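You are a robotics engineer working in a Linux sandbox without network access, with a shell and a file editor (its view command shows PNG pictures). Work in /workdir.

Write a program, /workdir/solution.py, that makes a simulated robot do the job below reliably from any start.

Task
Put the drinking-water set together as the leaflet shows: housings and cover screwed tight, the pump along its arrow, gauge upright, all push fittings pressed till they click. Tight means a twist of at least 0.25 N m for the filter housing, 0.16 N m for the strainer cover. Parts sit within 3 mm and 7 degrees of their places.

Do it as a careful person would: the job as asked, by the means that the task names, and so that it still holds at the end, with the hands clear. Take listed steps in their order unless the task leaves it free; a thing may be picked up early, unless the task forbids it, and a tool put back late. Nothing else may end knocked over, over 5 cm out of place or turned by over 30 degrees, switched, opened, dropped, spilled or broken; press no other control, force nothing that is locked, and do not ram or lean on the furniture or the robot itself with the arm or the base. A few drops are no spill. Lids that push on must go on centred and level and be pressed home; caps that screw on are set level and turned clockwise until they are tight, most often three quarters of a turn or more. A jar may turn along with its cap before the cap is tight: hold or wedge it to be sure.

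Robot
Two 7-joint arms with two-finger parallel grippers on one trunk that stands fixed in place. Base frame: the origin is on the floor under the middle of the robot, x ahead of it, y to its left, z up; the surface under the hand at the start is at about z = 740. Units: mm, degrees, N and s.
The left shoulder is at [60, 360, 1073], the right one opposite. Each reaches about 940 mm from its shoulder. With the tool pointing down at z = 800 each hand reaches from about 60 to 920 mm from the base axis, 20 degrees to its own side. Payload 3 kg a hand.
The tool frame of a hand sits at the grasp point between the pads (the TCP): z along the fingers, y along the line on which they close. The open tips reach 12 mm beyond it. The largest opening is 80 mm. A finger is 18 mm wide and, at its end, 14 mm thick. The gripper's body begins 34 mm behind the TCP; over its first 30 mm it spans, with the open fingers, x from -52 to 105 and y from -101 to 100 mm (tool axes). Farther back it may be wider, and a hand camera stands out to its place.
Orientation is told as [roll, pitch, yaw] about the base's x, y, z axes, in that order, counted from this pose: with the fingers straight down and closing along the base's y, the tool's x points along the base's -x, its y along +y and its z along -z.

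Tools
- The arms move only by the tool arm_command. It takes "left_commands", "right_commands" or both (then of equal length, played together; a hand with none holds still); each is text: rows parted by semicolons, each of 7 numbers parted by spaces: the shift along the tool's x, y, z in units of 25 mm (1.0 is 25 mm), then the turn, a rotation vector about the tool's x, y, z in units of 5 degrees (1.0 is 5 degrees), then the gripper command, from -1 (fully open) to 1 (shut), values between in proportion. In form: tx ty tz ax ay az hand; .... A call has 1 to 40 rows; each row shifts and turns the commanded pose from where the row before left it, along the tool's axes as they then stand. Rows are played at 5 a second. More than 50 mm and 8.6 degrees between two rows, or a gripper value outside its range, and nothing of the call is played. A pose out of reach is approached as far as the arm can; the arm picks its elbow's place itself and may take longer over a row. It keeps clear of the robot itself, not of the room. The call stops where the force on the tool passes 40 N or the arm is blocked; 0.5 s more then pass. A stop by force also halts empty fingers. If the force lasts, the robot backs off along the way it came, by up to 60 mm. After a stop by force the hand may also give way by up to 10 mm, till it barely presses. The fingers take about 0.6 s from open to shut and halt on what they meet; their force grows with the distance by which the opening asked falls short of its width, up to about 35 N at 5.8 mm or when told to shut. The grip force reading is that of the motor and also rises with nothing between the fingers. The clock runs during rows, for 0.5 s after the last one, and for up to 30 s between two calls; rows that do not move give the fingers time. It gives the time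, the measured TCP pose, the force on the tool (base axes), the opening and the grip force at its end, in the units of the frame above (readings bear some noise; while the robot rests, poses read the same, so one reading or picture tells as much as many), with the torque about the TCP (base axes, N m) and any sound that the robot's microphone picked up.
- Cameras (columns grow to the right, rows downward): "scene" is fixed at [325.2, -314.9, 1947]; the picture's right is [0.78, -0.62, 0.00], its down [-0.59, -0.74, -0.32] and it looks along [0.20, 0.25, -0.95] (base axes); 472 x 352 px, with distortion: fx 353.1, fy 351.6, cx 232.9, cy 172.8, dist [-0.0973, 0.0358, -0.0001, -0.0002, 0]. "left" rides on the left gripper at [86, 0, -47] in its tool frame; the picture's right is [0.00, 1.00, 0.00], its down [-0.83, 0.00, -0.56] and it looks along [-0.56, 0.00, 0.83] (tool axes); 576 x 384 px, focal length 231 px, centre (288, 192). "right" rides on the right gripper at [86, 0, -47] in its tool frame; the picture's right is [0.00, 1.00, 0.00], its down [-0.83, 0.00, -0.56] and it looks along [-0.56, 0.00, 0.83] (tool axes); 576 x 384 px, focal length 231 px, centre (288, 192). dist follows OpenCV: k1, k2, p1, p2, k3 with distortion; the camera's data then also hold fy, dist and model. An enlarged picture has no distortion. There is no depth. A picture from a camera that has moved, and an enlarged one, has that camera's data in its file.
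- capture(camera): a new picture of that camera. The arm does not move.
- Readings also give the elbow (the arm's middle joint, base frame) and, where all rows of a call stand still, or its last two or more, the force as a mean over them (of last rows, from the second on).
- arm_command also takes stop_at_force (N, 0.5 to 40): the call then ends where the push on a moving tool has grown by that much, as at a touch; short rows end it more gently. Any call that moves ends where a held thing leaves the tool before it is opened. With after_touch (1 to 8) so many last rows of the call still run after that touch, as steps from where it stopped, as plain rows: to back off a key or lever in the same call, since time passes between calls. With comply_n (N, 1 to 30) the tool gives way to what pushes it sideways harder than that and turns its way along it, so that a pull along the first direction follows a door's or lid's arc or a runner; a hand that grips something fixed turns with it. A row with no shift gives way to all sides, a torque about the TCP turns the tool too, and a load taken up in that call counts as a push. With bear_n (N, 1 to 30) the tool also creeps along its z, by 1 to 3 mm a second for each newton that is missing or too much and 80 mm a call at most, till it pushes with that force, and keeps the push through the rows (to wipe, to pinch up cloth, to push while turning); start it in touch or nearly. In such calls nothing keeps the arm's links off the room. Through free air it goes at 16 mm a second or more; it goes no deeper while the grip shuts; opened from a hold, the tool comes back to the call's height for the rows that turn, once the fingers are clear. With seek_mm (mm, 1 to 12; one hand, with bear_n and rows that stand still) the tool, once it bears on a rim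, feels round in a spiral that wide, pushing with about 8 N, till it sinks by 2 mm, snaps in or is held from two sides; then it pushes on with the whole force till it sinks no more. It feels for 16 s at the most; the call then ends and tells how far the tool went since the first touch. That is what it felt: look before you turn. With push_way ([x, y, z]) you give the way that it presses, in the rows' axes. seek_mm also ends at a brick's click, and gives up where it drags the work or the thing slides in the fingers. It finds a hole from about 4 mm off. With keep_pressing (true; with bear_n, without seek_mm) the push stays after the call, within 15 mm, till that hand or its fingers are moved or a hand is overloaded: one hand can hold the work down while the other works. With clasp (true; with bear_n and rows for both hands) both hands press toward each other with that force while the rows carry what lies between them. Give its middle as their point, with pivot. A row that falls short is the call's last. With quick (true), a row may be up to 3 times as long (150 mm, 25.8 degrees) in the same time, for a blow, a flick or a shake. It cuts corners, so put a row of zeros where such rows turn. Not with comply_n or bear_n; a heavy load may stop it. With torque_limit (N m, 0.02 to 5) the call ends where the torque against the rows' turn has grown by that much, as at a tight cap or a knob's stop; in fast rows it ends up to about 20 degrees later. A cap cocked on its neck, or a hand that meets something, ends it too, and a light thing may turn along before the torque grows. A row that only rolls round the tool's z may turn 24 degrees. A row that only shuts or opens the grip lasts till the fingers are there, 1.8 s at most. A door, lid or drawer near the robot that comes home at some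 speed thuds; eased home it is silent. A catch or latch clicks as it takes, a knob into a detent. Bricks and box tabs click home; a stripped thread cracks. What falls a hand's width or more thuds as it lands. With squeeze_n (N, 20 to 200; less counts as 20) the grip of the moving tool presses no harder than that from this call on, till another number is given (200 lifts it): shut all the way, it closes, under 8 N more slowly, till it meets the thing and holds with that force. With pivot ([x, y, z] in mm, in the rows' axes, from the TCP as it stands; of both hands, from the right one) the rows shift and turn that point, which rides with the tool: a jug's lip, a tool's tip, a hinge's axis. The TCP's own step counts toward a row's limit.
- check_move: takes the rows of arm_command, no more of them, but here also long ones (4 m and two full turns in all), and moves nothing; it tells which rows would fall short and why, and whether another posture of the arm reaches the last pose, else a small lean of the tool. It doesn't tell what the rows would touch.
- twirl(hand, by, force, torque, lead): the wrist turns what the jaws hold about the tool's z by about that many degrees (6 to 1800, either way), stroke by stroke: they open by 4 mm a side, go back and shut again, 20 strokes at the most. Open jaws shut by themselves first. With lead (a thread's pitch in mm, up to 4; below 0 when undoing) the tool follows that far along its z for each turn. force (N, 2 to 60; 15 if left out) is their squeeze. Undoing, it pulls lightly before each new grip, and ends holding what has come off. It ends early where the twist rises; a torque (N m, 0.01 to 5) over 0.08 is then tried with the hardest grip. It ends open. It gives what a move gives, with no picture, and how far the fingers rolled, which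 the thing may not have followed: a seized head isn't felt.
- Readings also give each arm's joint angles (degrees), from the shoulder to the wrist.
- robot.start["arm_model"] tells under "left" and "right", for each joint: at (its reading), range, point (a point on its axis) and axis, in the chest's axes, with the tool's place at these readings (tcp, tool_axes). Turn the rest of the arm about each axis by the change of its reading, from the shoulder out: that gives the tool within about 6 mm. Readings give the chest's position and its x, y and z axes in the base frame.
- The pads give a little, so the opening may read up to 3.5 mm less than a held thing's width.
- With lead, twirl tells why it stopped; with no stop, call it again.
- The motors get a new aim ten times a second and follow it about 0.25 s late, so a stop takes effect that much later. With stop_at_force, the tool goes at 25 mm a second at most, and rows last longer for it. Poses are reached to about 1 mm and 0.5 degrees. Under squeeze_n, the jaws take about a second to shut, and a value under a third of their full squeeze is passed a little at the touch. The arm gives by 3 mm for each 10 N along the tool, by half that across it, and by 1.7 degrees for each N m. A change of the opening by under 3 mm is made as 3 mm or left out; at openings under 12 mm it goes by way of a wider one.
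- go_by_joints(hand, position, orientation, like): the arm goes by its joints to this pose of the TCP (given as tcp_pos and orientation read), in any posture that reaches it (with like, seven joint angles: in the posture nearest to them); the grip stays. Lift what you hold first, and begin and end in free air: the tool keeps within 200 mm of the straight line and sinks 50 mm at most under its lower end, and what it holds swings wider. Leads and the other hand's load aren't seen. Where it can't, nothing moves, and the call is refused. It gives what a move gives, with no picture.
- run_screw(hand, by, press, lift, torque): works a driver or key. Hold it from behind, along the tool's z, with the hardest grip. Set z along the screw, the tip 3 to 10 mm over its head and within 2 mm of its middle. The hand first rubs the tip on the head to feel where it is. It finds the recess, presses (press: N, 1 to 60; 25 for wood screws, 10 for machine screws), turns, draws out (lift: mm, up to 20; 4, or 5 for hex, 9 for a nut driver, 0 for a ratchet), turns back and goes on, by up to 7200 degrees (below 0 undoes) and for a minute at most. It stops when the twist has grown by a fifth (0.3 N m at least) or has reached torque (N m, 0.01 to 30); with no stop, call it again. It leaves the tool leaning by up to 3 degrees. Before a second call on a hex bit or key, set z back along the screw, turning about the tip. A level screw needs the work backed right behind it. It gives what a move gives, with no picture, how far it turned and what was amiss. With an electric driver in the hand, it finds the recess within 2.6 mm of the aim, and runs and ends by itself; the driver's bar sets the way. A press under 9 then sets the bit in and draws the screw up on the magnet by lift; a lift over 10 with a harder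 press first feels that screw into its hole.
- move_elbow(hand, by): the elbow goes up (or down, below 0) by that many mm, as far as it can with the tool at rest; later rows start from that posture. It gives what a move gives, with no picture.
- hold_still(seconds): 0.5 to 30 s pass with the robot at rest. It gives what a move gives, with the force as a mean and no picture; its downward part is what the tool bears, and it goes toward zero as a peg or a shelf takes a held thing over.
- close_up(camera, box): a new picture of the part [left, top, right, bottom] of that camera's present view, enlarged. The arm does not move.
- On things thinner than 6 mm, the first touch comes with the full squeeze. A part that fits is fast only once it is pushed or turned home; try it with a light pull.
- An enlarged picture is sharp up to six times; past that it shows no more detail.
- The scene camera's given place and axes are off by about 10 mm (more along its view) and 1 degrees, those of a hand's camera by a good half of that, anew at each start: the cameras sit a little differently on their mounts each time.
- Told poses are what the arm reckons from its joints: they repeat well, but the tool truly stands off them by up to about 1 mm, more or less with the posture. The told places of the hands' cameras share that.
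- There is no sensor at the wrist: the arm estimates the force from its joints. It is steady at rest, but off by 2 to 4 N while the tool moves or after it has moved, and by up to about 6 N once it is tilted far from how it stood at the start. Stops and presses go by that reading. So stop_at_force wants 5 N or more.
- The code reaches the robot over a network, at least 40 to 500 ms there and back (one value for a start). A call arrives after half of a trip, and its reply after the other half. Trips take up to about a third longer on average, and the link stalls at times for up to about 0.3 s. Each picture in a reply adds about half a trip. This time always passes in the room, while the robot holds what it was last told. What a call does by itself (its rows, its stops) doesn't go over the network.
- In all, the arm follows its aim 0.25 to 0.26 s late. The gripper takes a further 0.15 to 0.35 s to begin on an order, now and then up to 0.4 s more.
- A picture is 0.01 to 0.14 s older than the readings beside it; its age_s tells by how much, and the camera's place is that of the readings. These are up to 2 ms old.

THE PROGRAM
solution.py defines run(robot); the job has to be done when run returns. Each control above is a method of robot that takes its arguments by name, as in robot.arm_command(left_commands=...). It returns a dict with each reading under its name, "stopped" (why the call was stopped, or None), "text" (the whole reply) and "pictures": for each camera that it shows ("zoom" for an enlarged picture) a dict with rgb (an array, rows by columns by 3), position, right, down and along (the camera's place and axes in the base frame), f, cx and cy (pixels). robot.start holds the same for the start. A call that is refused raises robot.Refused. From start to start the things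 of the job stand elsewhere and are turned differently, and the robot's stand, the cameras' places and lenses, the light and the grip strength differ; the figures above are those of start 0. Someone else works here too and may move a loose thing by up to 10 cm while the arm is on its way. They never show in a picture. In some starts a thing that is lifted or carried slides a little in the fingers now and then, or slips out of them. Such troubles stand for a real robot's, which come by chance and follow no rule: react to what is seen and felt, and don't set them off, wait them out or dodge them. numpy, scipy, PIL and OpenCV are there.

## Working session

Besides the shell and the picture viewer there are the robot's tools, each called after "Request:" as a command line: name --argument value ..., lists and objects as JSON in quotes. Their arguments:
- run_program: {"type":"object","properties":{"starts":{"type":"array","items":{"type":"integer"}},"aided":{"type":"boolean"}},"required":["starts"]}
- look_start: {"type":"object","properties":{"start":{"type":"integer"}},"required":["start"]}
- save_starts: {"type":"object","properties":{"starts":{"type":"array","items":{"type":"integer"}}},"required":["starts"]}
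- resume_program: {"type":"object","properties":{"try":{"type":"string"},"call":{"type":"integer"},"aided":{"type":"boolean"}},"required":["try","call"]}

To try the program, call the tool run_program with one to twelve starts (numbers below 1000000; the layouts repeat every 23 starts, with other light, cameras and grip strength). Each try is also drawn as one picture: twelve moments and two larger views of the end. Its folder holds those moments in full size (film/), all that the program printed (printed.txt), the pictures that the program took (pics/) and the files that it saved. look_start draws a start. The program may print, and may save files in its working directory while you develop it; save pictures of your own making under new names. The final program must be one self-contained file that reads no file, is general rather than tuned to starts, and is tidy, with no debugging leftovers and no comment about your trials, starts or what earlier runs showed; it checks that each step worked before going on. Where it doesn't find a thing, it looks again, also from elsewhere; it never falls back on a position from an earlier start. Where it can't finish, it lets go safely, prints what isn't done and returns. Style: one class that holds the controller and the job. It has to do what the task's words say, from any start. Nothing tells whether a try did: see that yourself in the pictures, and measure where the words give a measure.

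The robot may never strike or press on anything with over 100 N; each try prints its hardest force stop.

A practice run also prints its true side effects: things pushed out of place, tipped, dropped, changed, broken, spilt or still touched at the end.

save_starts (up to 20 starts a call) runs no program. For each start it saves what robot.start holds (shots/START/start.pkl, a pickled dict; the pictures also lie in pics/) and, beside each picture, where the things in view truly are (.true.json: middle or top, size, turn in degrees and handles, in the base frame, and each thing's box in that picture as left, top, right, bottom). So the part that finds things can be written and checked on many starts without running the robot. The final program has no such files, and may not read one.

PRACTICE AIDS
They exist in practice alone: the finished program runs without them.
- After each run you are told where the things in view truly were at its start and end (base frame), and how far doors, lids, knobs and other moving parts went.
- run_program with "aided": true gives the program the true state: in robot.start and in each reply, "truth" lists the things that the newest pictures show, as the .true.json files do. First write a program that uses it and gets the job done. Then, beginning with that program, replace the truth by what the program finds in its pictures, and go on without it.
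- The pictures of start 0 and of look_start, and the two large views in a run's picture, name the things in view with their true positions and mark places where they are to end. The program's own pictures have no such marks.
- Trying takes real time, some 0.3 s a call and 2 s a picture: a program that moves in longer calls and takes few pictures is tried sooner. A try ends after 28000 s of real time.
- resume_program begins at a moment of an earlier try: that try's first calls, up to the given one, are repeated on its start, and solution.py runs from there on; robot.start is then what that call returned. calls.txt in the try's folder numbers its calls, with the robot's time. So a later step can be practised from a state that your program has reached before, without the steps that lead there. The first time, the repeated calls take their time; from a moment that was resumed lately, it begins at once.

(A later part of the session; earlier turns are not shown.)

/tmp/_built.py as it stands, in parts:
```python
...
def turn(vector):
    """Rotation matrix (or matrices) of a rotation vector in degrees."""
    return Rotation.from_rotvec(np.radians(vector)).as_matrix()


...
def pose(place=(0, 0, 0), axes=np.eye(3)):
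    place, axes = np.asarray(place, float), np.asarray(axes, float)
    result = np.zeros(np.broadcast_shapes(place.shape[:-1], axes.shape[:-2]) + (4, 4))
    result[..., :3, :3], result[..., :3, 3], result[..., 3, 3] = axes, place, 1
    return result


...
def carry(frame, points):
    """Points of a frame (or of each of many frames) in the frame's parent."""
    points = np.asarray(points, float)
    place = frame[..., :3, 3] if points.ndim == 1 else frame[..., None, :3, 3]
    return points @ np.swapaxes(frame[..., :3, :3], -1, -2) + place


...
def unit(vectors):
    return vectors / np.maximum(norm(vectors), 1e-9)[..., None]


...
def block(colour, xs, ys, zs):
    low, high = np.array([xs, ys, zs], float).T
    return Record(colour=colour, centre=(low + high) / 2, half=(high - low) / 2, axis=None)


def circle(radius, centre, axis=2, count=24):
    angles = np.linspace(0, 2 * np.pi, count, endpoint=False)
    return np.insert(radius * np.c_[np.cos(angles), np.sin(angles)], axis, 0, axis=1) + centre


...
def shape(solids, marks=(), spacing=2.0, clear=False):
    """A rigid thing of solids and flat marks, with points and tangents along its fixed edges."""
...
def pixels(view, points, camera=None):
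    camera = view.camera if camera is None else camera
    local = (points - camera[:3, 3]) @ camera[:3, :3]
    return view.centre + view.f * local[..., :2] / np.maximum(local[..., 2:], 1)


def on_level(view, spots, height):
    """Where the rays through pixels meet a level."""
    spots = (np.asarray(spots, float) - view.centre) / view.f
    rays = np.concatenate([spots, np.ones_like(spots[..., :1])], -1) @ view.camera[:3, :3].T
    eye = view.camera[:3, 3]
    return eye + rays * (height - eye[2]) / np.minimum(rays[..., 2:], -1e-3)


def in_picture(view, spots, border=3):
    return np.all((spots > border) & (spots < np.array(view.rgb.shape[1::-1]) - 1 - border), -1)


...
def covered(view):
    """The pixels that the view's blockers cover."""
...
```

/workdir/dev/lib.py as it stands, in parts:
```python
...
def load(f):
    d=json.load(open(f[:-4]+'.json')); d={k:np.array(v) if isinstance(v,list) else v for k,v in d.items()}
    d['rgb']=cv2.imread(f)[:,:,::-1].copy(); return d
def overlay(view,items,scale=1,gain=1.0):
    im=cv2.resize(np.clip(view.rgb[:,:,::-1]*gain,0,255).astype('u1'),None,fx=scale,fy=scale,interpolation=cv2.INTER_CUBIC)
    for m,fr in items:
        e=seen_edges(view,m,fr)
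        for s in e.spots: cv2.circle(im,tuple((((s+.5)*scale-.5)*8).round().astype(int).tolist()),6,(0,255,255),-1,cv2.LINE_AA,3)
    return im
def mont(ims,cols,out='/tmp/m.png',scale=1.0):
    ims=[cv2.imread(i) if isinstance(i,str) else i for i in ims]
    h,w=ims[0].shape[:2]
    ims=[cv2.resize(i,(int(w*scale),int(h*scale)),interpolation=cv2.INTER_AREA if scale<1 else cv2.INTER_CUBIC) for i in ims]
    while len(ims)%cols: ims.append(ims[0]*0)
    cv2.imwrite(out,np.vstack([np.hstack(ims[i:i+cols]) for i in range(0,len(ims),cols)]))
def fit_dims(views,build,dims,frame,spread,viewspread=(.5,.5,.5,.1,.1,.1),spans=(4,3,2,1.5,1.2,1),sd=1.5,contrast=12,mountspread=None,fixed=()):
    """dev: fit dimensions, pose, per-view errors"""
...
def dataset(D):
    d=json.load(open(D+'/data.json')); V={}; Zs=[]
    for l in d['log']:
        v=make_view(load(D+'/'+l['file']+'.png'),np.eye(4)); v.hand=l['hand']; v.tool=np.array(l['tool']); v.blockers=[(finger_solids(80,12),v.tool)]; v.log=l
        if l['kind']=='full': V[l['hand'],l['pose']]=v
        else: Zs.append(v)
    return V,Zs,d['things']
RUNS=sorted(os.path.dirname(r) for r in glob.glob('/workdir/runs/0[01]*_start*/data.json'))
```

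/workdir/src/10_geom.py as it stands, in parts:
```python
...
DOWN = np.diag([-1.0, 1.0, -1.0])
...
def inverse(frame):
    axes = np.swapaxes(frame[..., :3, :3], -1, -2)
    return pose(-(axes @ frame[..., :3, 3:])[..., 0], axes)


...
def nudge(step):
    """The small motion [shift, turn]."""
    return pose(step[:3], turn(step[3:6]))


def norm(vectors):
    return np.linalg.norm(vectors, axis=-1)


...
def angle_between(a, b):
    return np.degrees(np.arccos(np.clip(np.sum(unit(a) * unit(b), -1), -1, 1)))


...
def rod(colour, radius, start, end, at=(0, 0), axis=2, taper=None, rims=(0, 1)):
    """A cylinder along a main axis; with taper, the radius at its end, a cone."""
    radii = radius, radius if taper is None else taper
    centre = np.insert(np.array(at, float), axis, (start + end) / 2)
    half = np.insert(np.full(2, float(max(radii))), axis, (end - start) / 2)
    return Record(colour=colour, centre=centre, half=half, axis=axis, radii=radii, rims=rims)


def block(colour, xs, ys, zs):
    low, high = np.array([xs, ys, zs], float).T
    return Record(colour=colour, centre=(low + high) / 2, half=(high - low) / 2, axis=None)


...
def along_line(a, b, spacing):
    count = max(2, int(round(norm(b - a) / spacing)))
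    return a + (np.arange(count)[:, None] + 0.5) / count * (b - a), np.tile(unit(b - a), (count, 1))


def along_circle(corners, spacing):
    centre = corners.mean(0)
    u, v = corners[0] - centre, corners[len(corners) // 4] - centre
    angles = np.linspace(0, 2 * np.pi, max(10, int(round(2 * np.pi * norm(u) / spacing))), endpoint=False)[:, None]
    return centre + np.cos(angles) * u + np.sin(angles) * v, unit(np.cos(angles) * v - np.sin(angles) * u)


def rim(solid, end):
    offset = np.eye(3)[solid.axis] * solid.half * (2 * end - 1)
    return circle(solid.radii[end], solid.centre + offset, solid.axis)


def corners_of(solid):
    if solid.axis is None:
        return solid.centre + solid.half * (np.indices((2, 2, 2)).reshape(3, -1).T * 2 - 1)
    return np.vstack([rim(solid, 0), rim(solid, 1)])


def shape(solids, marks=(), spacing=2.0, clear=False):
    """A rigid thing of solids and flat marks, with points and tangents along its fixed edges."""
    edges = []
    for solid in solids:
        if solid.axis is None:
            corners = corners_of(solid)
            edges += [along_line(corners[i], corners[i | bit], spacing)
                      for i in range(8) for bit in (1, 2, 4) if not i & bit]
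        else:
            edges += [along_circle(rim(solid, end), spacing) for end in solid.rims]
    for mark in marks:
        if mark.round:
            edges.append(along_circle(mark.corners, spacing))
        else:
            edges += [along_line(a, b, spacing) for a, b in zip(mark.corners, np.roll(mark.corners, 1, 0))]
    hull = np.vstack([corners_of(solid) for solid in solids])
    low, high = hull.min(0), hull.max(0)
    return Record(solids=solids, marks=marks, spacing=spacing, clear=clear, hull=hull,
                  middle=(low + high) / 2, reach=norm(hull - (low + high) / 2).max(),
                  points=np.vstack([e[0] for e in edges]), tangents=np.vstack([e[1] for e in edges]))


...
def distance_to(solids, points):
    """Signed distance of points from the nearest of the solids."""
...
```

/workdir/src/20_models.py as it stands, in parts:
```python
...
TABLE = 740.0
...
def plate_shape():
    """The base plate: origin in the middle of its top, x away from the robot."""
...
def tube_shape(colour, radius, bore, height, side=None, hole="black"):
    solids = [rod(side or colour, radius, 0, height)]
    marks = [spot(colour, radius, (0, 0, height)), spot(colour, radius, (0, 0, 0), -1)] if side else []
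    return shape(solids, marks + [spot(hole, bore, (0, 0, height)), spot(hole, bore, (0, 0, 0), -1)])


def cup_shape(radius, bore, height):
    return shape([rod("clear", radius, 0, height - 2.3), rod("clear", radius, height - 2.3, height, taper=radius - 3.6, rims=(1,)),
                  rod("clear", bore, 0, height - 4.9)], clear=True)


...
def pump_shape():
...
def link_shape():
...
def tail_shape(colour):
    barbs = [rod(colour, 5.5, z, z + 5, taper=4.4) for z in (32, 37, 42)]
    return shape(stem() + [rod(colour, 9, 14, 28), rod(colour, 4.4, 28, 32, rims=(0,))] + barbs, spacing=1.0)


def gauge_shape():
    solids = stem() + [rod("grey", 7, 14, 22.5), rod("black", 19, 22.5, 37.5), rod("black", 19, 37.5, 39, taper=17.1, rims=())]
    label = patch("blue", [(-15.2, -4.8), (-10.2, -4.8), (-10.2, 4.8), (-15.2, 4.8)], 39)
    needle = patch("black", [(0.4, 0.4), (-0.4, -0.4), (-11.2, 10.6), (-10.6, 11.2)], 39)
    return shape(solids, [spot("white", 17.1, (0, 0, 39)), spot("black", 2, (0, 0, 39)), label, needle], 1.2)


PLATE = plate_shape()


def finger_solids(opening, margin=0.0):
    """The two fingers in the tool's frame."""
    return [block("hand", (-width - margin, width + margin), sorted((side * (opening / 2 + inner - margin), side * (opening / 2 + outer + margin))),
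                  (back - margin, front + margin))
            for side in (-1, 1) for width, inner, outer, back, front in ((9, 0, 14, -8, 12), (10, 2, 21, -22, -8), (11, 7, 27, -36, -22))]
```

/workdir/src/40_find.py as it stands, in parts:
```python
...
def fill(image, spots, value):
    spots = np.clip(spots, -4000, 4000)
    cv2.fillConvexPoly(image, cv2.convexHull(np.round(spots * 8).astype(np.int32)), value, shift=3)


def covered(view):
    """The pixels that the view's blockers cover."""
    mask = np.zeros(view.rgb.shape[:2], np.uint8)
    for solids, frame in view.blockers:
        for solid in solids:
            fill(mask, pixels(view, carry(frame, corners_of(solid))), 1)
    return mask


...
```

```bash
cd /workdir && cat > /tmp/t6.py <<'E'
import sys; sys.path.insert(0,'/workdir/dev')
from lib import *
import matplotlib; matplotlib.use('Agg'); import matplotlib.pyplot as plt
cal=pickle.load(open('/workdir/dev/cal.pkl','rb')); gt=pickle.load(open('/workdir/dev/gt.pkl','rb'))
P={'seal ring':circle(26,(0,0,4)),'white cartridge':np.vstack([circle(10,(0,0,z),count=6) for z in (15,35,55,69)]),'strainer mesh':np.vstack([circle(6,(0,0,z),count=6) for z in (8,17,26)]),
'filter housing':np.vstack([circle(16,(0,0,z),count=6) for z in (15,40,65,90)]),'strainer cover':np.vstack([circle(11,(0,0,z),count=6) for z in (12,28,44)]),
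'link pipe':np.array([(0,y,z) for y in (-27.5,27.5) for z in (10,20,30)]),'blue hose tail':np.array([(0,0,z) for z in (19,23,30,38)]),'water pump':np.array([(x,y,2) for x in (-18,18) for y in (-35,0,35)])}
P['black cartridge']=P['orange cartridge']=P['white cartridge']; P['green hose tail']=P['blue hose tail']; P['pressure gauge']=circle(9,(0,0,39),count=8)
S={}
for D in RUNS:
    V,Zs,T=dataset(D)
    for k,v in V.items():
        if k[1]>(3 if k[0]=='right' else 2): continue
        v.camera=v.told@cal[D,k[0]][1]
        rgb=cv2.GaussianBlur(v.rgb,(0,0),0.8)+8; L=np.log(rgb); F=np.stack([L.mean(2),L[...,0]-L[...,1],L[...,2]-L[...,1]],-1)
        g=on_level(v,np.stack(np.meshgrid(np.arange(576),np.arange(384)),-1),740)
        m=(g[...,0]>350)&(g[...,0]<950)&(g[...,1]>-700)&(g[...,1]<540)&(covered(v)==0)&~((abs(g[...,0]-cal[D,k[0]][0][0,3])<110)&(abs(g[...,1]-cal[D,k[0]][0][1,3])<210))
        F=F-np.median(F[m],0)
        S.setdefault('table',[]).append(F[m][::400])
        for n,f,s in gt[D]:
            for nn,pp in ((n,P[n]),)+((('bar',np.array([(0,y,30) for y in (-7,0,7)])),) if 'link' in n else ()):
                u=pixels(v,carry(f,pp)); ok=in_picture(v,u)&(u[:,1]<250); u=u[ok].round().astype(int)
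                S.setdefault(nn,[]).append(F[u[:,1],u[:,0]])
fig,ax=plt.subplots(2,2,figsize=(15,11))
for i,n in enumerate(S):
    s=np.vstack(S[n]); print('%-17s'%n,*[np.percentile(s[:,j],[2,10,50,90,98]) for j in range(3)])
    c=plt.cm.tab20(i)
    ax[0,0].plot(s[:,1],s[:,2],'.',ms=2,c=c,label=n); ax[0,1].plot(s[:,1],s[:,0],'.',ms=2,c=c)
    if n in('table','filter housing','strainer cover','white cartridge','link pipe'): ax[1,0].plot(s[:,1],s[:,2],'.',ms=2,c=c); ax[1,1].plot(s[:,1],s[:,0],'.',ms=2,c=c)
ax[0,0].legend(markerscale=6); ax[1,0].axis([-.25,.2,-.2,.3]); ax[1,1].axis([-.25,.2,-.8,1.2]); plt.tight_layout(); plt.savefig('/tmp/m.png',dpi=90)
E
python3 /tmp/t6.py
```

```text
Traceback (most recent call last):
  File "/tmp/t6.py", line 3, in <module>
    import matplotlib; matplotlib.use('Agg'); import matplotlib.pyplot as plt
    ^^^^^^^^^^^^^^^^^
ModuleNotFoundError: No module named 'matplotlib'
```

View /tmp/m.png

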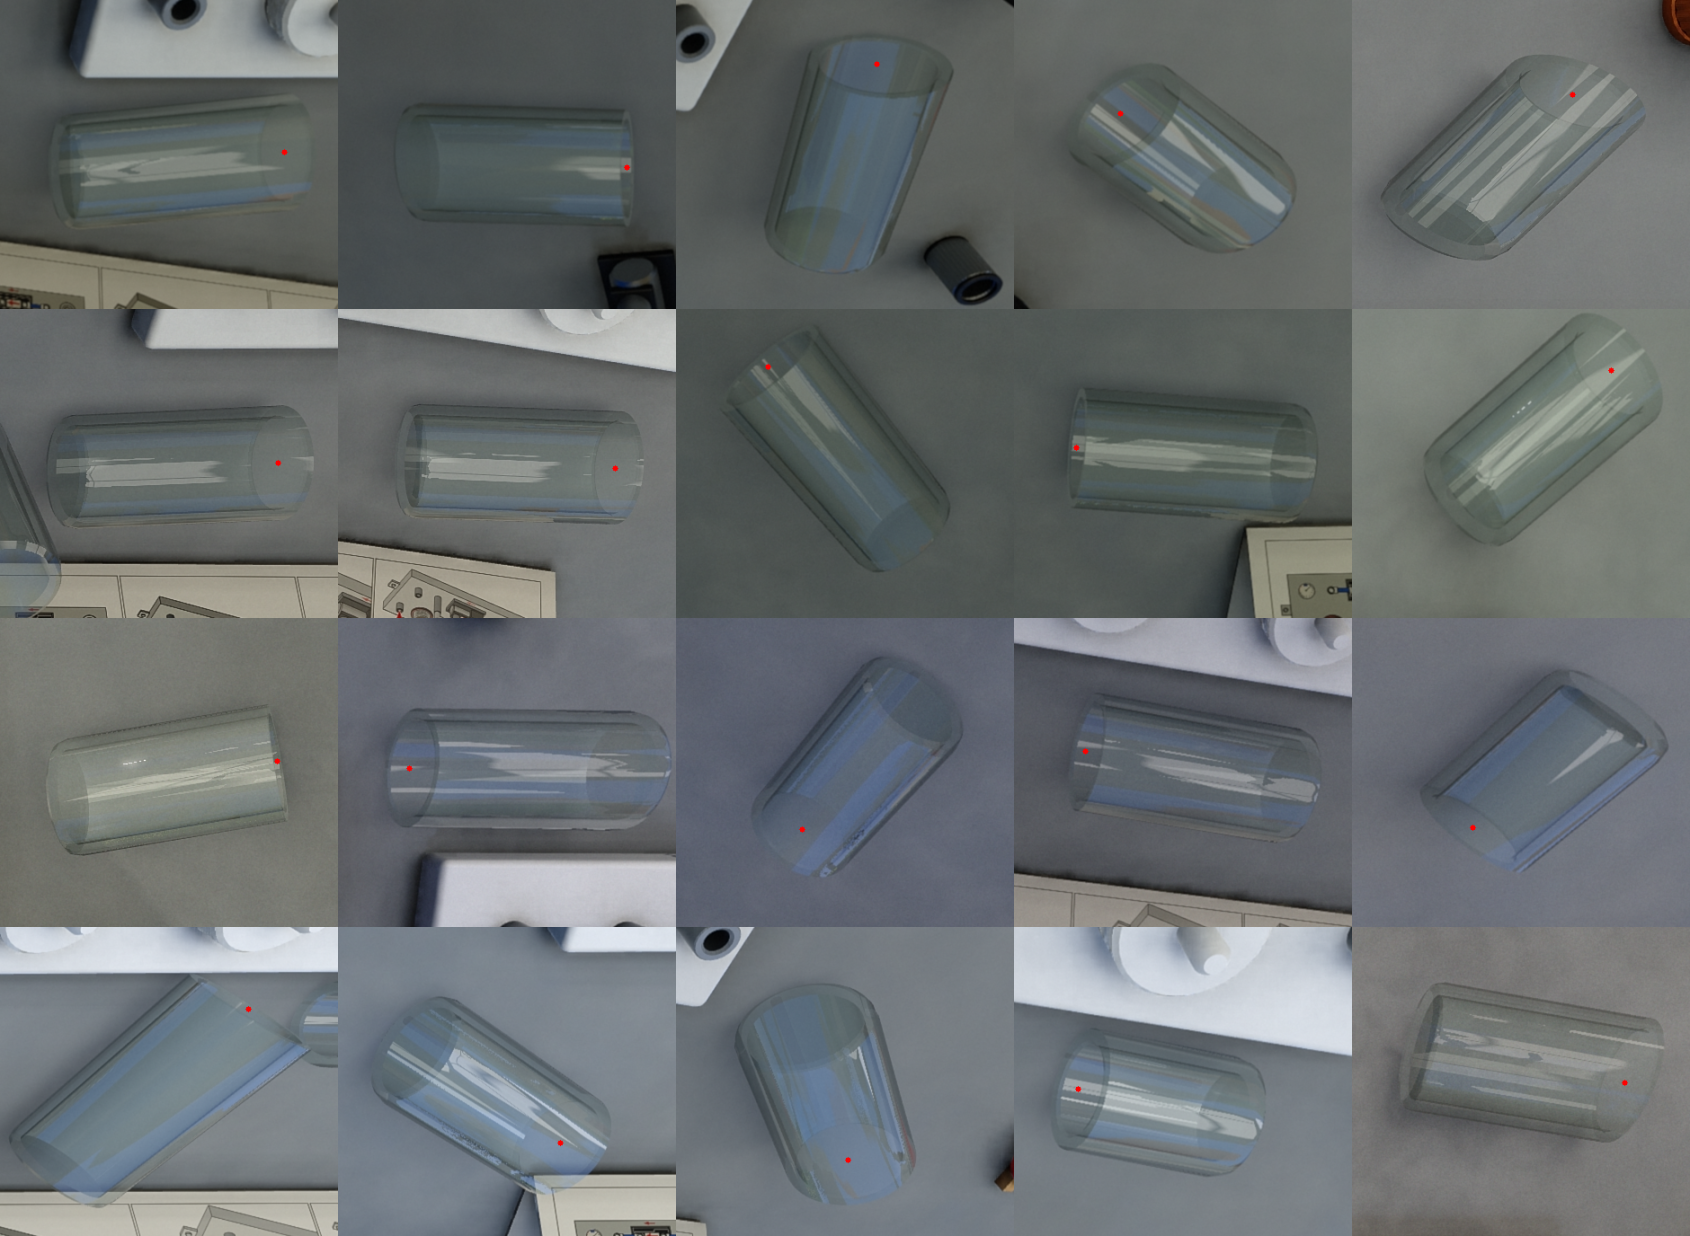

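```bash
cd /workdir && python3 - <<'E'
s=open('/tmp/t6.py').read()
s=s.replace("import matplotlib; matplotlib.use('Agg'); import matplotlib.pyplot as plt\n","")
s=s[:s.index('fig,ax')]+'''
for i,n in enumerate(S):
    s=np.vstack(S[n]); print('%-17s'%n,*[np.percentile(s[:,j],[2,10,50,90,98]) for j in range(3)])
'''
open('/tmp/t6.py','w').write(s)
E
python3 /tmp/t6.py
```

```text
table             [-0.9  -0.23 -0.    0.14  0.29] [-0.07 -0.02 -0.    0.05  0.31] [-0.38 -0.06  0.    0.02  0.05]
seal ring         [-0.94 -0.8  -0.61 -0.43 -0.28] [0.77 0.96 1.21 1.39 1.48] [-0.37 -0.28 -0.12 -0.04  0.01]
white cartridge   [-0.53 -0.07  0.34  0.63  0.66] [-0.03  0.    0.02  0.05  0.08] [-0.11 -0.06 -0.02  0.    0.05]
black cartridge   [-2.29 -2.   -1.32 -0.44 -0.32] [-0.12 -0.05  0.03  0.07  0.09] [-0.09 -0.06  0.    0.2   0.34]
orange cartridge  [-1.34 -1.04 -0.46  0.05  0.13] [0.37 0.43 0.59 0.86 0.94] [-1.16 -1.07 -0.82 -0.5  -0.39]
strainer mesh     [-2.19 -1.94 -0.98 -0.57 -0.38] [-0.13 -0.08 -0.03  0.01  0.06] [-0.05 -0.03  0.02  0.12  0.22]
filter housing    [-0.3  -0.2  -0.    0.17  0.29] [-0.15 -0.1  -0.06 -0.02 -0.  ] [-0.04 -0.02  0.01  0.09  0.16]
strainer cover    [-0.17 -0.1   0.03  0.19  0.27] [-0.1  -0.08 -0.05 -0.02 -0.01] [-0.03 -0.02  0.01  0.07  0.1 ]
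water pump        [-2.1  -1.92 -1.44 -0.19  0.37] [-0.13 -0.05  0.02  0.07  0.14] [-0.1  -0.07 -0.01  0.1   0.24]
link pipe         [0.23 0.33 0.46 0.54 0.58] [-0.03 -0.    0.01  0.03  0.04] [-0.04 -0.03 -0.01  0.01  0.03]
bar               [-0.52 -0.46 -0.18  0.07  0.4 ] [-1.02 -0.9  -0.52 -0.31 -0.05] [0.1  0.33 0.42 0.53 0.57]
blue hose tail    [-0.81 -0.68 -0.42 -0.12  0.02] [-0.96 -0.88 -0.47 -0.27 -0.18] [0.38 0.43 0.55 0.75 0.83]
green hose tail   [-0.94 -0.74 -0.47 -0.23 -0.07] [-1.11 -1.   -0.67 -0.45 -0.32] [-0.92 -0.77 -0.6  -0.45 -0.35]
pressure gauge    [0.35 0.46 0.57 0.67 0.68] [-0.04 -0.02  0.    0.03  0.04] [-0.05 -0.03  0.02  0.06  0.12]
```

```bash
cd /workdir && cat > /tmp/t7.py <<'E'
import sys; sys.path.insert(0,'/workdir/dev')
from lib import *
cal=pickle.load(open('/workdir/dev/cal.pkl','rb'))
D='/workdir/runs/010_start2'; V,Zs,T=dataset(D)
for k,v in V.items(): v.camera=v.told@cal[D,k[0]][1]
v=V['left',3]; o=np.array([576,1152])
print(on_level(v,np.array([(787,1359),(964,1372)])-o,740))
def tri(obs):
    A=0;b=0
    for v,u in obs:
        e=v.camera[:3,3]; d=unit(v.camera[:3,:3]@np.r_[(np.array(u)-v.centre)/v.f,1]); M=np.eye(3)-np.outer(d,d); A=A+M; b=b+M@e
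    return np.linalg.solve(A,b)
print('top right',tri([(V['left',3],np.array((777,1495))-o),(V['right',2],(1355-1152,358)),(V['left',1],(1178-1152,1116-768))]))
print('top left',tri([(V['left',3],np.array((955,1496))-o),(V['left',1],(1409-1152,1119-768))]))
print('foot',tri([(V['left',3],np.array((787,1359))-o),(V['right',2],(1383-1152,192)),(V['left',1],(1224-1152,962-768))]),tri([(V['left',3],np.array((964,1372))-o),(V['left',1],(1410-1152,964-768))]))
print('back',on_level(V['right',1],[(946-576,243)],740))
print('board',on_level(V['right',0],[(248,153),(368,153),(364,208),(250,208)],760))
print('rack',on_level(V['left',1],[(1487-1152,797-768),(1487-1152,940-768)],748))
E
python3 /tmp/t7.py
```

```text
[[ 902.47 -195.32  740.  ]
 [ 907.89  230.46  740.  ]]
top right [1050.08 -192.27 1002.05]
top left [1064.97  234.36 1005.29]
foot [ 902.26 -194.66  741.83] [906.3  228.11 742.08]
back [[1095.61 -188.64  740.  ]]
board [[ 532.92 -488.23  760.  ]
 [ 532.78 -288.19  760.  ]
 [ 629.47 -286.65  760.  ]
 [ 629.24 -488.73  760.  ]]
rack [[594.68 362.21 748.  ]
 [837.23 393.   748.  ]]
```

```bash
cd /workdir && cat > /tmp/t8.py <<'E'
import sys; sys.path.insert(0,'/workdir/dev')
from lib import *
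cal=pickle.load(open('/workdir/dev/cal.pkl','rb'))
D='/workdir/runs/010_start2'; V,Zs,T=dataset(D)
for k,v in list(V.items())+[((z.hand,),z) for z in Zs]: v.camera=v.told@cal[D,k[0]][1]
vs=list(V.values())
m,f=fit_dims(vs,lambda d:shape([block('paper',(0,1),(-d.w,d.w),(0,d.l))],spacing=5),dict(w=212,l=303),pose((904,17,741),turn(.7*Z)@turn(30*Y)),(3,3,.3,.1,1,1),spans=(10,6,4,3,3),sd=4)
ims=[overlay(V['left',3],[(m,f)])]
m,f=fit_dims(vs,lambda d:shape([block('o',(-d.x,d.x),(-d.y,d.y),(0,d.h))]),dict(x=48,y=100,h=20),pose((581,-388,740)),(3,3,.1,.1,.1,1),spans=(6,4,3,3),sd=3)
ims.append(overlay(V['right',6],[(m,f)]))
rv=[z for z in Zs if 'ring' in z.log['name'][0]]+[V['left',i] for i in (0,1,2)]
m,f=fit_dims(rv,lambda d:shape([block('o',(-d.l,d.l),sorted((s*d.i,s*d.o)),(0,d.h)) for s in (-1,1)]),dict(l=122,i=9,o=15,h=8),pose((719,377,740),turn(6*Z)),(3,3,.1,.1,.1,1),spans=(4,3,2,2),sd=2)
ims+=[overlay(z,[(m,f)]) for z in rv[:2]]
mont(ims,2)
for D in RUNS[:6]:
    V,Zs,T=dataset(D); v=V['right',2]; v.camera=v.told@cal[D,'right'][1]
    L=np.log(cv2.GaussianBlur(v.rgb,(0,0),.8)+8); F=np.stack([L.mean(2),L[...,0]-L[...,1],L[...,2]-L[...,1]],-1)
    u=pixels(v,np.array([(x,y,740) for x in range(780,860,10) for y in range(-500,300,20)],float)); u=u[in_picture(v,u)].astype(int); b=np.median(F[u[:,1],u[:,0]],0)
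    u=pixels(v,np.array([(905+h*.58,y,740+h) for h in range(60,160,5) for y in range(-100,100,5)],float)); u=u[in_picture(v,u)].astype(int); print('paper',np.percentile(F[u[:,1],u[:,0]]-b,[10,50,90],axis=0).T.ravel())
    u=pixels(v,carry(cal[D,'right'][0],[(x,y,-3) for x in range(-90,-50,3) for y in range(-400,-260,5)])); u=u[in_picture(v,u)].astype(int)
    if len(u): print('   wood',np.percentile(F[u[:,1],u[:,0]]-b,[10,50,90],axis=0).T.ravel())
E
python3 /tmp/t8.py
```

```text
w=210.76(0.19), l=301.54(0.37)
pose [902.48  16.04 741.75] [ 0.1  30.17 -0.14] mount [ 0. -0.  0.  0.  0. -0.] view rms [0.2  0.27 0.28 0.08 0.06 0.11] score 0.8749672125430111
x=48.53(0.07), y=101.62(0.15), h=17.04(0.16)
pose [ 580.59 -388.67  739.99] [-0.07  0.   -0.01] mount [-0.  0. -0. -0. -0. -0.] view rms [0.11 0.14 0.15 0.05 0.05 0.03] score 0.8681469168496395
l=123.00(0.36), i=9.13(0.04), o=14.79(0.04), h=7.60(0.09)
pose [717.48 376.55 740.  ] [0.1  0.09 5.78] mount [ 0.  0. -0. -0.  0. -0.] view rms [0.12 0.12 0.21 0.04 0.06 0.14] score 0.5641852701703806
paper [-0.11  0.27  0.38 -0.02  0.07  0.08 -0.19 -0.11 -0.04]
   wood [ 0.2   0.2   0.2   0.24  0.24  0.24 -0.37 -0.37 -0.37]
paper [ 0.08  0.33  0.4   0.04  0.05  0.06 -0.1  -0.08 -0.07]
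   wood [ 0.1   0.15  0.19  0.21  0.22  0.23 -0.36 -0.33 -0.32]
paper [ 0.15  0.38  0.48  0.04  0.06  0.06 -0.09 -0.07 -0.06]
paper [ 0.04  0.33  0.44  0.06  0.07  0.08 -0.14 -0.12 -0.12]
paper [-0.    0.26  0.36  0.07  0.08  0.08 -0.13 -0.11 -0.1 ]
   wood [ 0.13  0.19  0.22  0.24  0.24  0.26 -0.37 -0.34 -0.33]
paper [ 0.06  0.33  0.42  0.03  0.04  0.07 -0.1  -0.08 -0.06]
   wood [ 0.1   0.1   0.1   0.2   0.2   0.2  -0.31 -0.31 -0.31]
```

View /tmp/m.png

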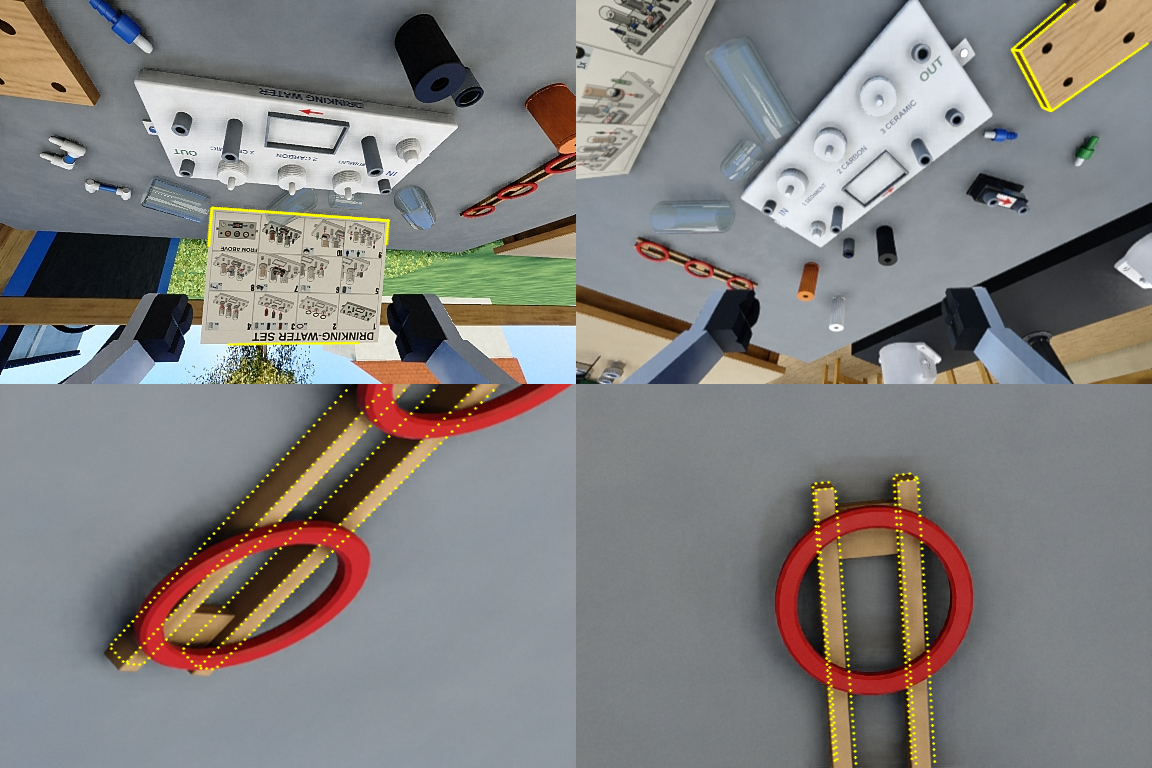

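```bash
cd /workdir && python3 - <<'E'
s=open('src/20_models.py').read()
a=s.index('PLATE = plate_shape()')
s=s[:a]+'''PLATE = plate_shape()
UPRIGHT, LYING, OVERTURNED = np.eye(3), turn(90 * Y), turn(180 * Y)


def kind(name, model, rests, spins=1, level=TABLE, bulk=()):
    """A sort of thing. rests: the ways it can lie, the usual ones first; spins: how often it repeats about z."""
    return Record(name=name, shape=model, rests=rests, spins=spins, level=level, solids=model.solids + list(bulk))


ROUND = 24
LEAFLET = kind("leaflet", shape([block("paper", (0, 1), (-211, 211), (0, 302))], spacing=6), [turn(30 * Y)],
               bulk=[block("grey", (0, 120), (-211, 211), (0, 302))])
BOARD = kind("board", shape([block("orange", (-48.5, 48.5), (-101.5, 101.5), (0, 17))], spacing=4), [UPRIGHT], 2)
RACK = kind("rack", shape([block("orange", (-123, 123), ys, (0, 8)) for ys in ((-15, -9), (9, 15))], spacing=4), [UPRIGHT], 2)
RING = kind("seal ring", tube_shape("red", 29, 22.8, 5, hole="grey"), [UPRIGHT], ROUND, TABLE + 8)
CARTRIDGES = [kind(colour + " cartridge", tube_shape(colour, 17, 5.56, 70), [UPRIGHT, LYING], ROUND)
              for colour in ("white", "black", "orange")]
HOUSING = kind("filter housing", cup_shape(27.5, 23, 105), [LYING, UPRIGHT, OVERTURNED], ROUND)
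MESH = kind("strainer mesh", tube_shape("black", 11.4, 8.8, 34), [UPRIGHT, LYING], ROUND)
COVER = kind("strainer cover", cup_shape(20, 15, 56), [LYING, UPRIGHT, OVERTURNED], ROUND)
PUMP = kind("pump", pump_shape(), [UPRIGHT, turn(99 * Y), turn(-99 * Y)])
LINK = kind("link pipe", link_shape(), [LYING, UPRIGHT, OVERTURNED], 2)
TAILS = [kind(colour + " hose tail", tail_shape(colour), [LYING, UPRIGHT, OVERTURNED], ROUND) for colour in ("blue", "green")]
GAUGE = kind("gauge", gauge_shape(), [UPRIGHT, OVERTURNED, LYING, turn(55 * Y)])


def finger_solids(opening, margin=0.0):
    """The two fingers in the tool's frame."""
    return [block("hand", (-width - margin, width + margin), sorted((side * (opening / 2 + inner - margin), side * (opening / 2 + outer + margin))),
                  (back - margin, front + margin))
            for side in (-1, 1) for width, inner, outer, back, front in ((9, 0, 14, -8, 12), (10, 2, 21, -22, -8), (11, 7, 27, -36, -22))]


'''
open('src/20_models.py','w').write(s)
s=open('src/40_find.py').read()
s+='''def resting(model, axes, middle, level):
    """The pose of a shape with these axes that rests on a level, its middle over a point."""
    place = np.append(middle[:2] - (axes @ model.middle)[:2], level - (model.hull @ axes[2]).min())
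    return pose(place, axes)


def ramp(values, low, high):
    return np.clip((values - low) / (high - low), 0, 1)


COLOURS = ["grey", "red", "orange", "blue", "green", "white", "black", "clear", "paper"]
BENCH_LOW, BENCH_HIGH = np.array([300.0, -780.0]), np.array([1080.0, 620.0])


def paint(view):
    """Gives a view, for each pixel, how much it is of each colour (-1 to 1), judged against the bare table."""
    logs = np.log(cv2.GaussianBlur(view.rgb, (0, 0), 0.8) + 8)
    tones = np.stack([logs.mean(2), logs[..., 0] - logs[..., 1], logs[..., 2] - logs[..., 1]], -1)
    small = cv2.resize(tones, None, fx=0.125, fy=0.125, interpolation=cv2.INTER_NEAREST)
    grid = np.stack(np.meshgrid(*(np.arange(n) * 8 for n in small.shape[1::-1])), -1)
    ground = on_level(view, grid, TABLE)[..., :2]
    bare = np.all((ground > BENCH_LOW + 60) & (ground < BENCH_HIGH - 60), -1) & (covered(view)[::8, ::8] == 0)
    usual = np.median(small[bare] if bare.sum() > 20 else small.reshape(-1, 3), 0)
    table = usual
    for reach in (12, 8, 6):
        weight = np.float32(bare * np.exp(-(((small - table) / (0.2, 0.03, 0.04)) ** 2).sum(-1)))[..., None]
        table = (cv2.GaussianBlur(small * weight, (0, 0), reach) + 0.003 * usual) / (cv2.GaussianBlur(weight, (0, 0), reach)[..., None] + 0.003)
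    light, a, b = np.moveaxis(tones - cv2.resize(table, tones.shape[1::-1]), -1, 0)
    vivid = np.hypot(a, b)
    red = ramp(a + 1.5 * b, 0.15, 0.4) * ramp(a, 0.3, 0.55)
    teal = cv2.GaussianBlur(np.clip(-a - 0.3 * np.maximum(b, 0), -0.02, 0.08), (0, 0), 1.5)
    shares = [0.5 + 0 * a, red, ramp(a, 0.09, 0.17) * ramp(-b, 0.15, 0.25) * (1 - red),
              ramp(b - a, 0.3, 0.55) * ramp(-a, 0.05, 0.2) * ramp(b, 0.1, 0.25), ramp(-a, 0.12, 0.25) * ramp(-b, 0.12, 0.25),
              ramp(light, 0.05, 0.28) * ramp(vivid, 0.2, 0.12), ramp(-light, 0.25, 0.5) * ramp(vivid, 0.55, 0.35),
              ramp(teal, 0.008, 0.032) * ramp(np.abs(light), 0.6, 0.4) * ramp(vivid, 0.35, 0.25),
              ramp(a - b, 0.04, 0.1) * ramp(vivid, 0.35, 0.25)]
    view.colours = np.float32(np.stack(shares) * 2 - 1)


def render(view, model, frame, size, corner=(0, 0), scale=1.0):
    """The number of the colour that a shape shows in each pixel of a part of the picture; 255 beside it."""
    image = np.full(size[::-1], 255, np.uint8)
    eye = carry(inverse(frame), view.camera[:3, 3])
    for i in np.argsort([-norm(solid.centre - eye) for solid in model.solids]):
        marks = [mark for mark in model.marks if mark.bearer == i and (eye[2] - mark.corners[0, 2]) * mark.facing > 0]
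        for face in [model.solids[i]] + marks:
            fill(image, (pixels(view, carry(frame, face.corners)) - corner) * scale, COLOURS.index(face.colour))
    return image


def evidence(views, model, frame):
    """How far the colours speak for a shape at a pose: in mm2 of its seen area, and as a share of that area."""
    gains, areas, sights = 0.0, 0.0, 0.0
    for view in views:
        spots = pixels(view, carry(frame, model.hull))
        scale = view.f / max((carry(frame, model.middle) - view.camera[:3, 3]) @ view.camera[:3, 2], 30)
        border = int(min(2 + 4 * scale, 25))
        low = np.maximum(spots.min(0).astype(int) - border, 0)
        high = np.minimum(spots.max(0).astype(int) + border + 1, view.rgb.shape[1::-1])
        if np.any(high - low < 4):
            continue
        window = slice(low[1], high[1]), slice(low[0], high[0])
        labels, free = render(view, model, frame, high - low, low), view.free[window]
        inside = labels < 255
        colours = view.colours[(slice(None), *window)]
        own = [i for i in np.unique(labels[inside]) if i]
        if not own:
            continue
        around = (cv2.dilate(np.uint8(inside), np.ones((2 * border - 1,) * 2)) > cv2.dilate(np.uint8(inside), np.ones((3, 3)))) & free
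        gain = np.take_along_axis(colours, (labels * inside)[None], 0)[0][inside & free].sum() - 0.5 * np.maximum(colours[own].max(0)[around], 0).sum()
        weight = min(scale, 1.0) ** 2
        gains += weight * gain / scale ** 2
        areas += weight * (inside & free & (labels > 0)).sum() / scale ** 2
        sights += weight * min((inside & free).sum() / max(cv2.contourArea(cv2.convexHull(np.float32(spots))) * 0.6, 1), 1)
    return Record(gain=gains / max(sights, 0.3), share=gains / max(areas, 30), sights=sights)


def core_points(model, axes):
    """Points inside a resting shape, counted from its middle's foot, with the colours that they show from above."""
    frame = resting(model, axes, np.zeros(2), 0)
    random = np.random.default_rng(0)
    sizes = np.array([solid.half.prod() ** 0.67 for solid in model.solids])
    chosen = [model.solids[i] for i in random.choice(len(sizes), 150, p=sizes / sizes.sum())]
    points = np.array([solid.centre + np.maximum(solid.half - 1.5, 0) * random.uniform(-1, 1, 3) for solid in chosen])
    points = carry(frame, points[distance_to(model.solids, points) < -0.4])
    above = Record(camera=pose(1e4 * Z, DOWN), f=1e4, centre=np.array([300.0, 300.0]))
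    spots = np.round(pixels(above, points)).astype(int)
    labels = render(above, model, frame, (600, 600))[spots[:, 1], spots[:, 0]]
    keep = np.flatnonzero((labels > 0) & (labels < 255))[:40]
    return points[keep], labels[keep]


def search(views, sort, rests, level, near=None, count=5):
    """Poses at which the views' colours speak for a thing of that sort, the likeliest first."""
    step, model = 3.0, sort.shape
    low, high = (BENCH_LOW, BENCH_HIGH) if near is None else (near[:2] - 120 - model.reach, near[:2] + 120 + model.reach)
    grid = np.stack(np.meshgrid(*(np.arange(a, b, step) for a, b in zip(low, high)), indexing="ij"), -1)
    rim_width = int(model.reach / step) + 2
    layers = {}

    def layer(colour, height):
        if (colour, height) not in layers:
            total, seen = 0, 0
            for view in views:
                spots = np.float32(pixels(view, np.dstack([grid, np.full(grid.shape[:2], level + height)])))
                free = cv2.remap(np.float32(view.free), spots, None, cv2.INTER_NEAREST)
                total, seen = total + free * cv2.remap(view.colours[colour], spots, None, cv2.INTER_LINEAR), seen + free
            layers[colour, height] = np.pad(total / np.maximum(seen, 1), rim_width)
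        return layers[colour, height]

    guesses = []
    for rest in rests:
        points, labels = core_points(model, rest)
        heights = np.round(points[:, 2] / (model.reach / 6)) * (model.reach / 6)
        repeats = sort.spins if abs(rest[2, 2]) > 0.99 else 1
        yaws = np.arange(0, 360 / repeats, np.clip(500 / model.reach, 3, 15))
        scores = []
        for yaw in yaws:
            shifts = np.round(points @ turn(-yaw * Z) / step).astype(int) + rim_width
            scores.append(sum(layer(label, height)[i:i + grid.shape[0], j:j + grid.shape[1]]
                              for (i, j, _), label, height in zip(shifts, labels, heights)) / len(points))
        best, which = np.max(scores, 0), np.argmax(scores, 0)
        for _ in range(2 * count):
            cell = np.unravel_index(best.argmax(), best.shape)
            if best[cell] < 0.05:
                break
            for back in (0, 180)[:1 + (repeats == 1)]:
                guesses.append(resting(model, turn((yaws[which[cell]] + back) * Z) @ rest, grid[cell], level))
            best[norm(grid - grid[cell]) < 0.6 * model.reach] = -1
    marks = np.array([evidence(views, model, frame).gain for frame in guesses])
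    found = [climb(views, model, guesses[i]) for i in np.argsort(-marks)[:count + 1]]
    return sorted((hit for hit in found if hit.share > 0.1), key=lambda hit: -hit.gain)


def climb(views, model, frame):
    """Shifts and turns a resting pose for as long as its colours fit better."""
    best = evidence(views, model, frame)
    for size in (5.0, 2.0):
        for step in np.diag([size, size, 0, 0, 0, 60 * size / model.reach])[[0, 1, 5, 0, 1, 5]]:
            for way in (step, -step):
                for _ in range(8):
                    about = pose(carry(frame, model.middle))
                    moved = about @ nudge(way) @ inverse(about) @ frame
                    mark = evidence(views, model, moved)
                    if mark.gain <= best.gain + 1:
                        break
                    frame, best = moved, mark
    return Record(frame=frame, **vars(best))


def set_aside(views, solids, frame):
    """Keeps the pixels of a known thing out of later searches."""
    for view in views:
        mask = np.zeros(view.free.shape, np.uint8)
        for solid in solids:
            fill(mask, pixels(view, carry(frame, solid.corners)), 1)
        view.free &= cv2.dilate(mask, np.ones((3, 3))) == 0


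'''
s=s.replace("corners_of(solid)","solid.corners")
open('src/40_find.py','w').write(s)
s=open('src/10_geom.py').read()
s=s.replace('''    return Record(colour=colour, centre=centre, half=half, axis=axis, radii=radii, rims=rims)
''','''    ends = [circle(radii[i], np.insert(np.array(at, float), axis, (start, end)[i]), axis) for i in (0, 1)]
    return Record(colour=colour, centre=centre, half=half, axis=axis, radii=radii,
                  rims=[ends[i] for i in rims], corners=np.vstack(ends))
''')
s=s.replace('''    return Record(colour=colour, centre=(low + high) / 2, half=(high - low) / 2, axis=None)
''','''    corners = np.where(np.indices((2, 2, 2)).reshape(3, -1).T, high, low)
    return Record(colour=colour, centre=(low + high) / 2, half=(high - low) / 2, axis=None, corners=corners)
''')
a=s.index('def rim('); b=s.index('def shape(')
s=s[:a]+s[b:]
s=s.replace('''            corners = corners_of(solid)
            edges += [along_line(corners[i], corners[i | bit], spacing)''','''            edges += [along_line(solid.corners[i], solid.corners[i | bit], spacing)''')
s=s.replace("[along_circle(rim(solid, end), spacing) for end in solid.rims]","[along_circle(rim, spacing) for rim in solid.rims]")
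s=s.replace("corners_of(solid)","solid.corners")
s=s.replace('''    for mark in marks:
        if mark.round:''','''    for mark in marks:
        mark.bearer = np.argmin([distance_to([solid], mark.corners).max() for solid in solids])
        if mark.round:''')
open('src/10_geom.py','w').write(s)
E
cat > /tmp/t9.py <<'E'
import sys; sys.path.insert(0,'/workdir/dev')
from lib import *
cal=pickle.load(open('/workdir/dev/cal.pkl','rb')); gt=pickle.load(open('/workdir/dev/gt.pkl','rb'))
ORDER=[LEAFLET,BOARD,RING,RING,RING,RACK,PUMP,CARTRIDGES[1],CARTRIDGES[2],LINK,LINK,*TAILS,GAUGE,CARTRIDGES[0],MESH,HOUSING,HOUSING,HOUSING,COVER]
ims=[]
for D in [RUNS[int(i)] for i in sys.argv[1:]] or RUNS:
    V,Zs,T=dataset(D); t0=time.time()
    vs=[v for k,v in V.items() if k[1]<=(3 if k[0]=='right' else 2)]
    for v in vs:
        v.camera=v.told@cal[D,v.hand][1]; v.blockers=[(finger_solids(80,3),v.tool),(PLATE.solids,cal[D,'right'][0])]; paint(v); v.free=covered(v)==0
    items=[]; line=''
    for k in ORDER:
        t=time.time(); hits=search(vs,k,k.rests[:2 if k.shape.clear else 1],k.level)
        if not hits: print(D,k.name,'none'); continue
        h=hits[0]; c=carry(h.frame,k.shape.middle)
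        G=[f for n,f,s in gt[D] if k.name.split()[-1] in n and (k.name.split()[0] in n)]
        e=''
        if G:
            g=min(G,key=lambda f:norm(carry(f,k.shape.middle)-c)); d=norm(carry(g,k.shape.middle)-c); an=max(angle_between(g[:3,2],h.frame[:3,2]),angle_between(g[:3,0],h.frame[:3,0]) if k.spins==1 else 0)
            if k.shape.clear: an=min(an,180-an)
            e='%.0f/%.0f'%(d,an)+('!!!' if d>6 or an>12 else '')
        far=[x for x in hits if norm(carry(x.frame,k.shape.middle)-c)>30]
        line+='%s %s g%.0f s%.2f (%.0f) | '%(k.name[:7],e,h.gain,h.share,far[0].gain if far else 0)
        set_aside(vs,k.solids,h.frame); items.append((k.shape,h.frame))
    print(D[-8:],'%.0fs'%(time.time()-t0),line)
    ims+=[overlay(V['right',0],items),overlay(V['right',2],items),overlay(V['left',0],items)]
mont(ims[:12],3)
E
python3 /tmp/t9.py 0 1
```

```text
9_start1 12s leaflet  g95587 s0.95 (80719) | board  g25280 s0.97 (18893) | seal ri 2/0 g794 s0.72 (711) | seal ri 1/0 g711 s0.65 (702) | seal ri 3/0 g702 s0.66 (0) | rack  g5562 s0.72 (5511) | pump 1/4 g2179 s0.53 (0) | black c 2/0 g1979 s0.89 (343) | orange  504/0!!! g1766 s0.72 (1622) | link pi 0/1 g1088 s0.55 (988) | link pi 1/2 g988 s0.53 (779) | blue ho 1/2 g372 s0.49 (209) | green h 1/3 g575 s0.68 (515) | gauge  g939 s0.54 (0) | white c 0/0 g305 s0.11 (0) | straine 3/0 g771 s0.77 (368) | filter  2/0 g6004 s0.89 (5514) | filter  1/1 g5560 s0.91 (3877) | filter  1/1 g3877 s0.63 (2327) | straine 3/4 g1899 s0.65 (1612) | 
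_start12 12s leaflet  g101361 s0.94 (85485) | board  g18838 s0.96 (0) | seal ri 1/0 g841 s0.69 (797) | seal ri 2/0 g797 s0.66 (659) | seal ri 3/0 g659 s0.61 (0) | rack  g3168 s0.58 (1090) | pump 617/82!!! g113 s0.25 (0) | black c 1/0 g1493 s0.63 (0) | orange  804/0!!! g2640 s0.86 (1717) | link pi 1/0 g913 s0.47 (797) | link pi 2/0 g797 s0.39 (545) | blue ho 477/2!!! g550 s0.55 (482) | green h 1/3 g506 s0.62 (179) | gauge  g823 s0.53 (64) | white c 1/0 g279 s0.13 (0) | straine 2/0 g787 s0.80 (693) | filter  3/1 g4664 s0.64 (4608) | filter  3/0 g4228 s0.80 (3655) | filter  1/0 g3655 s0.48 (1379) | straine 2/3 g2228 s0.72 (0) | 
```

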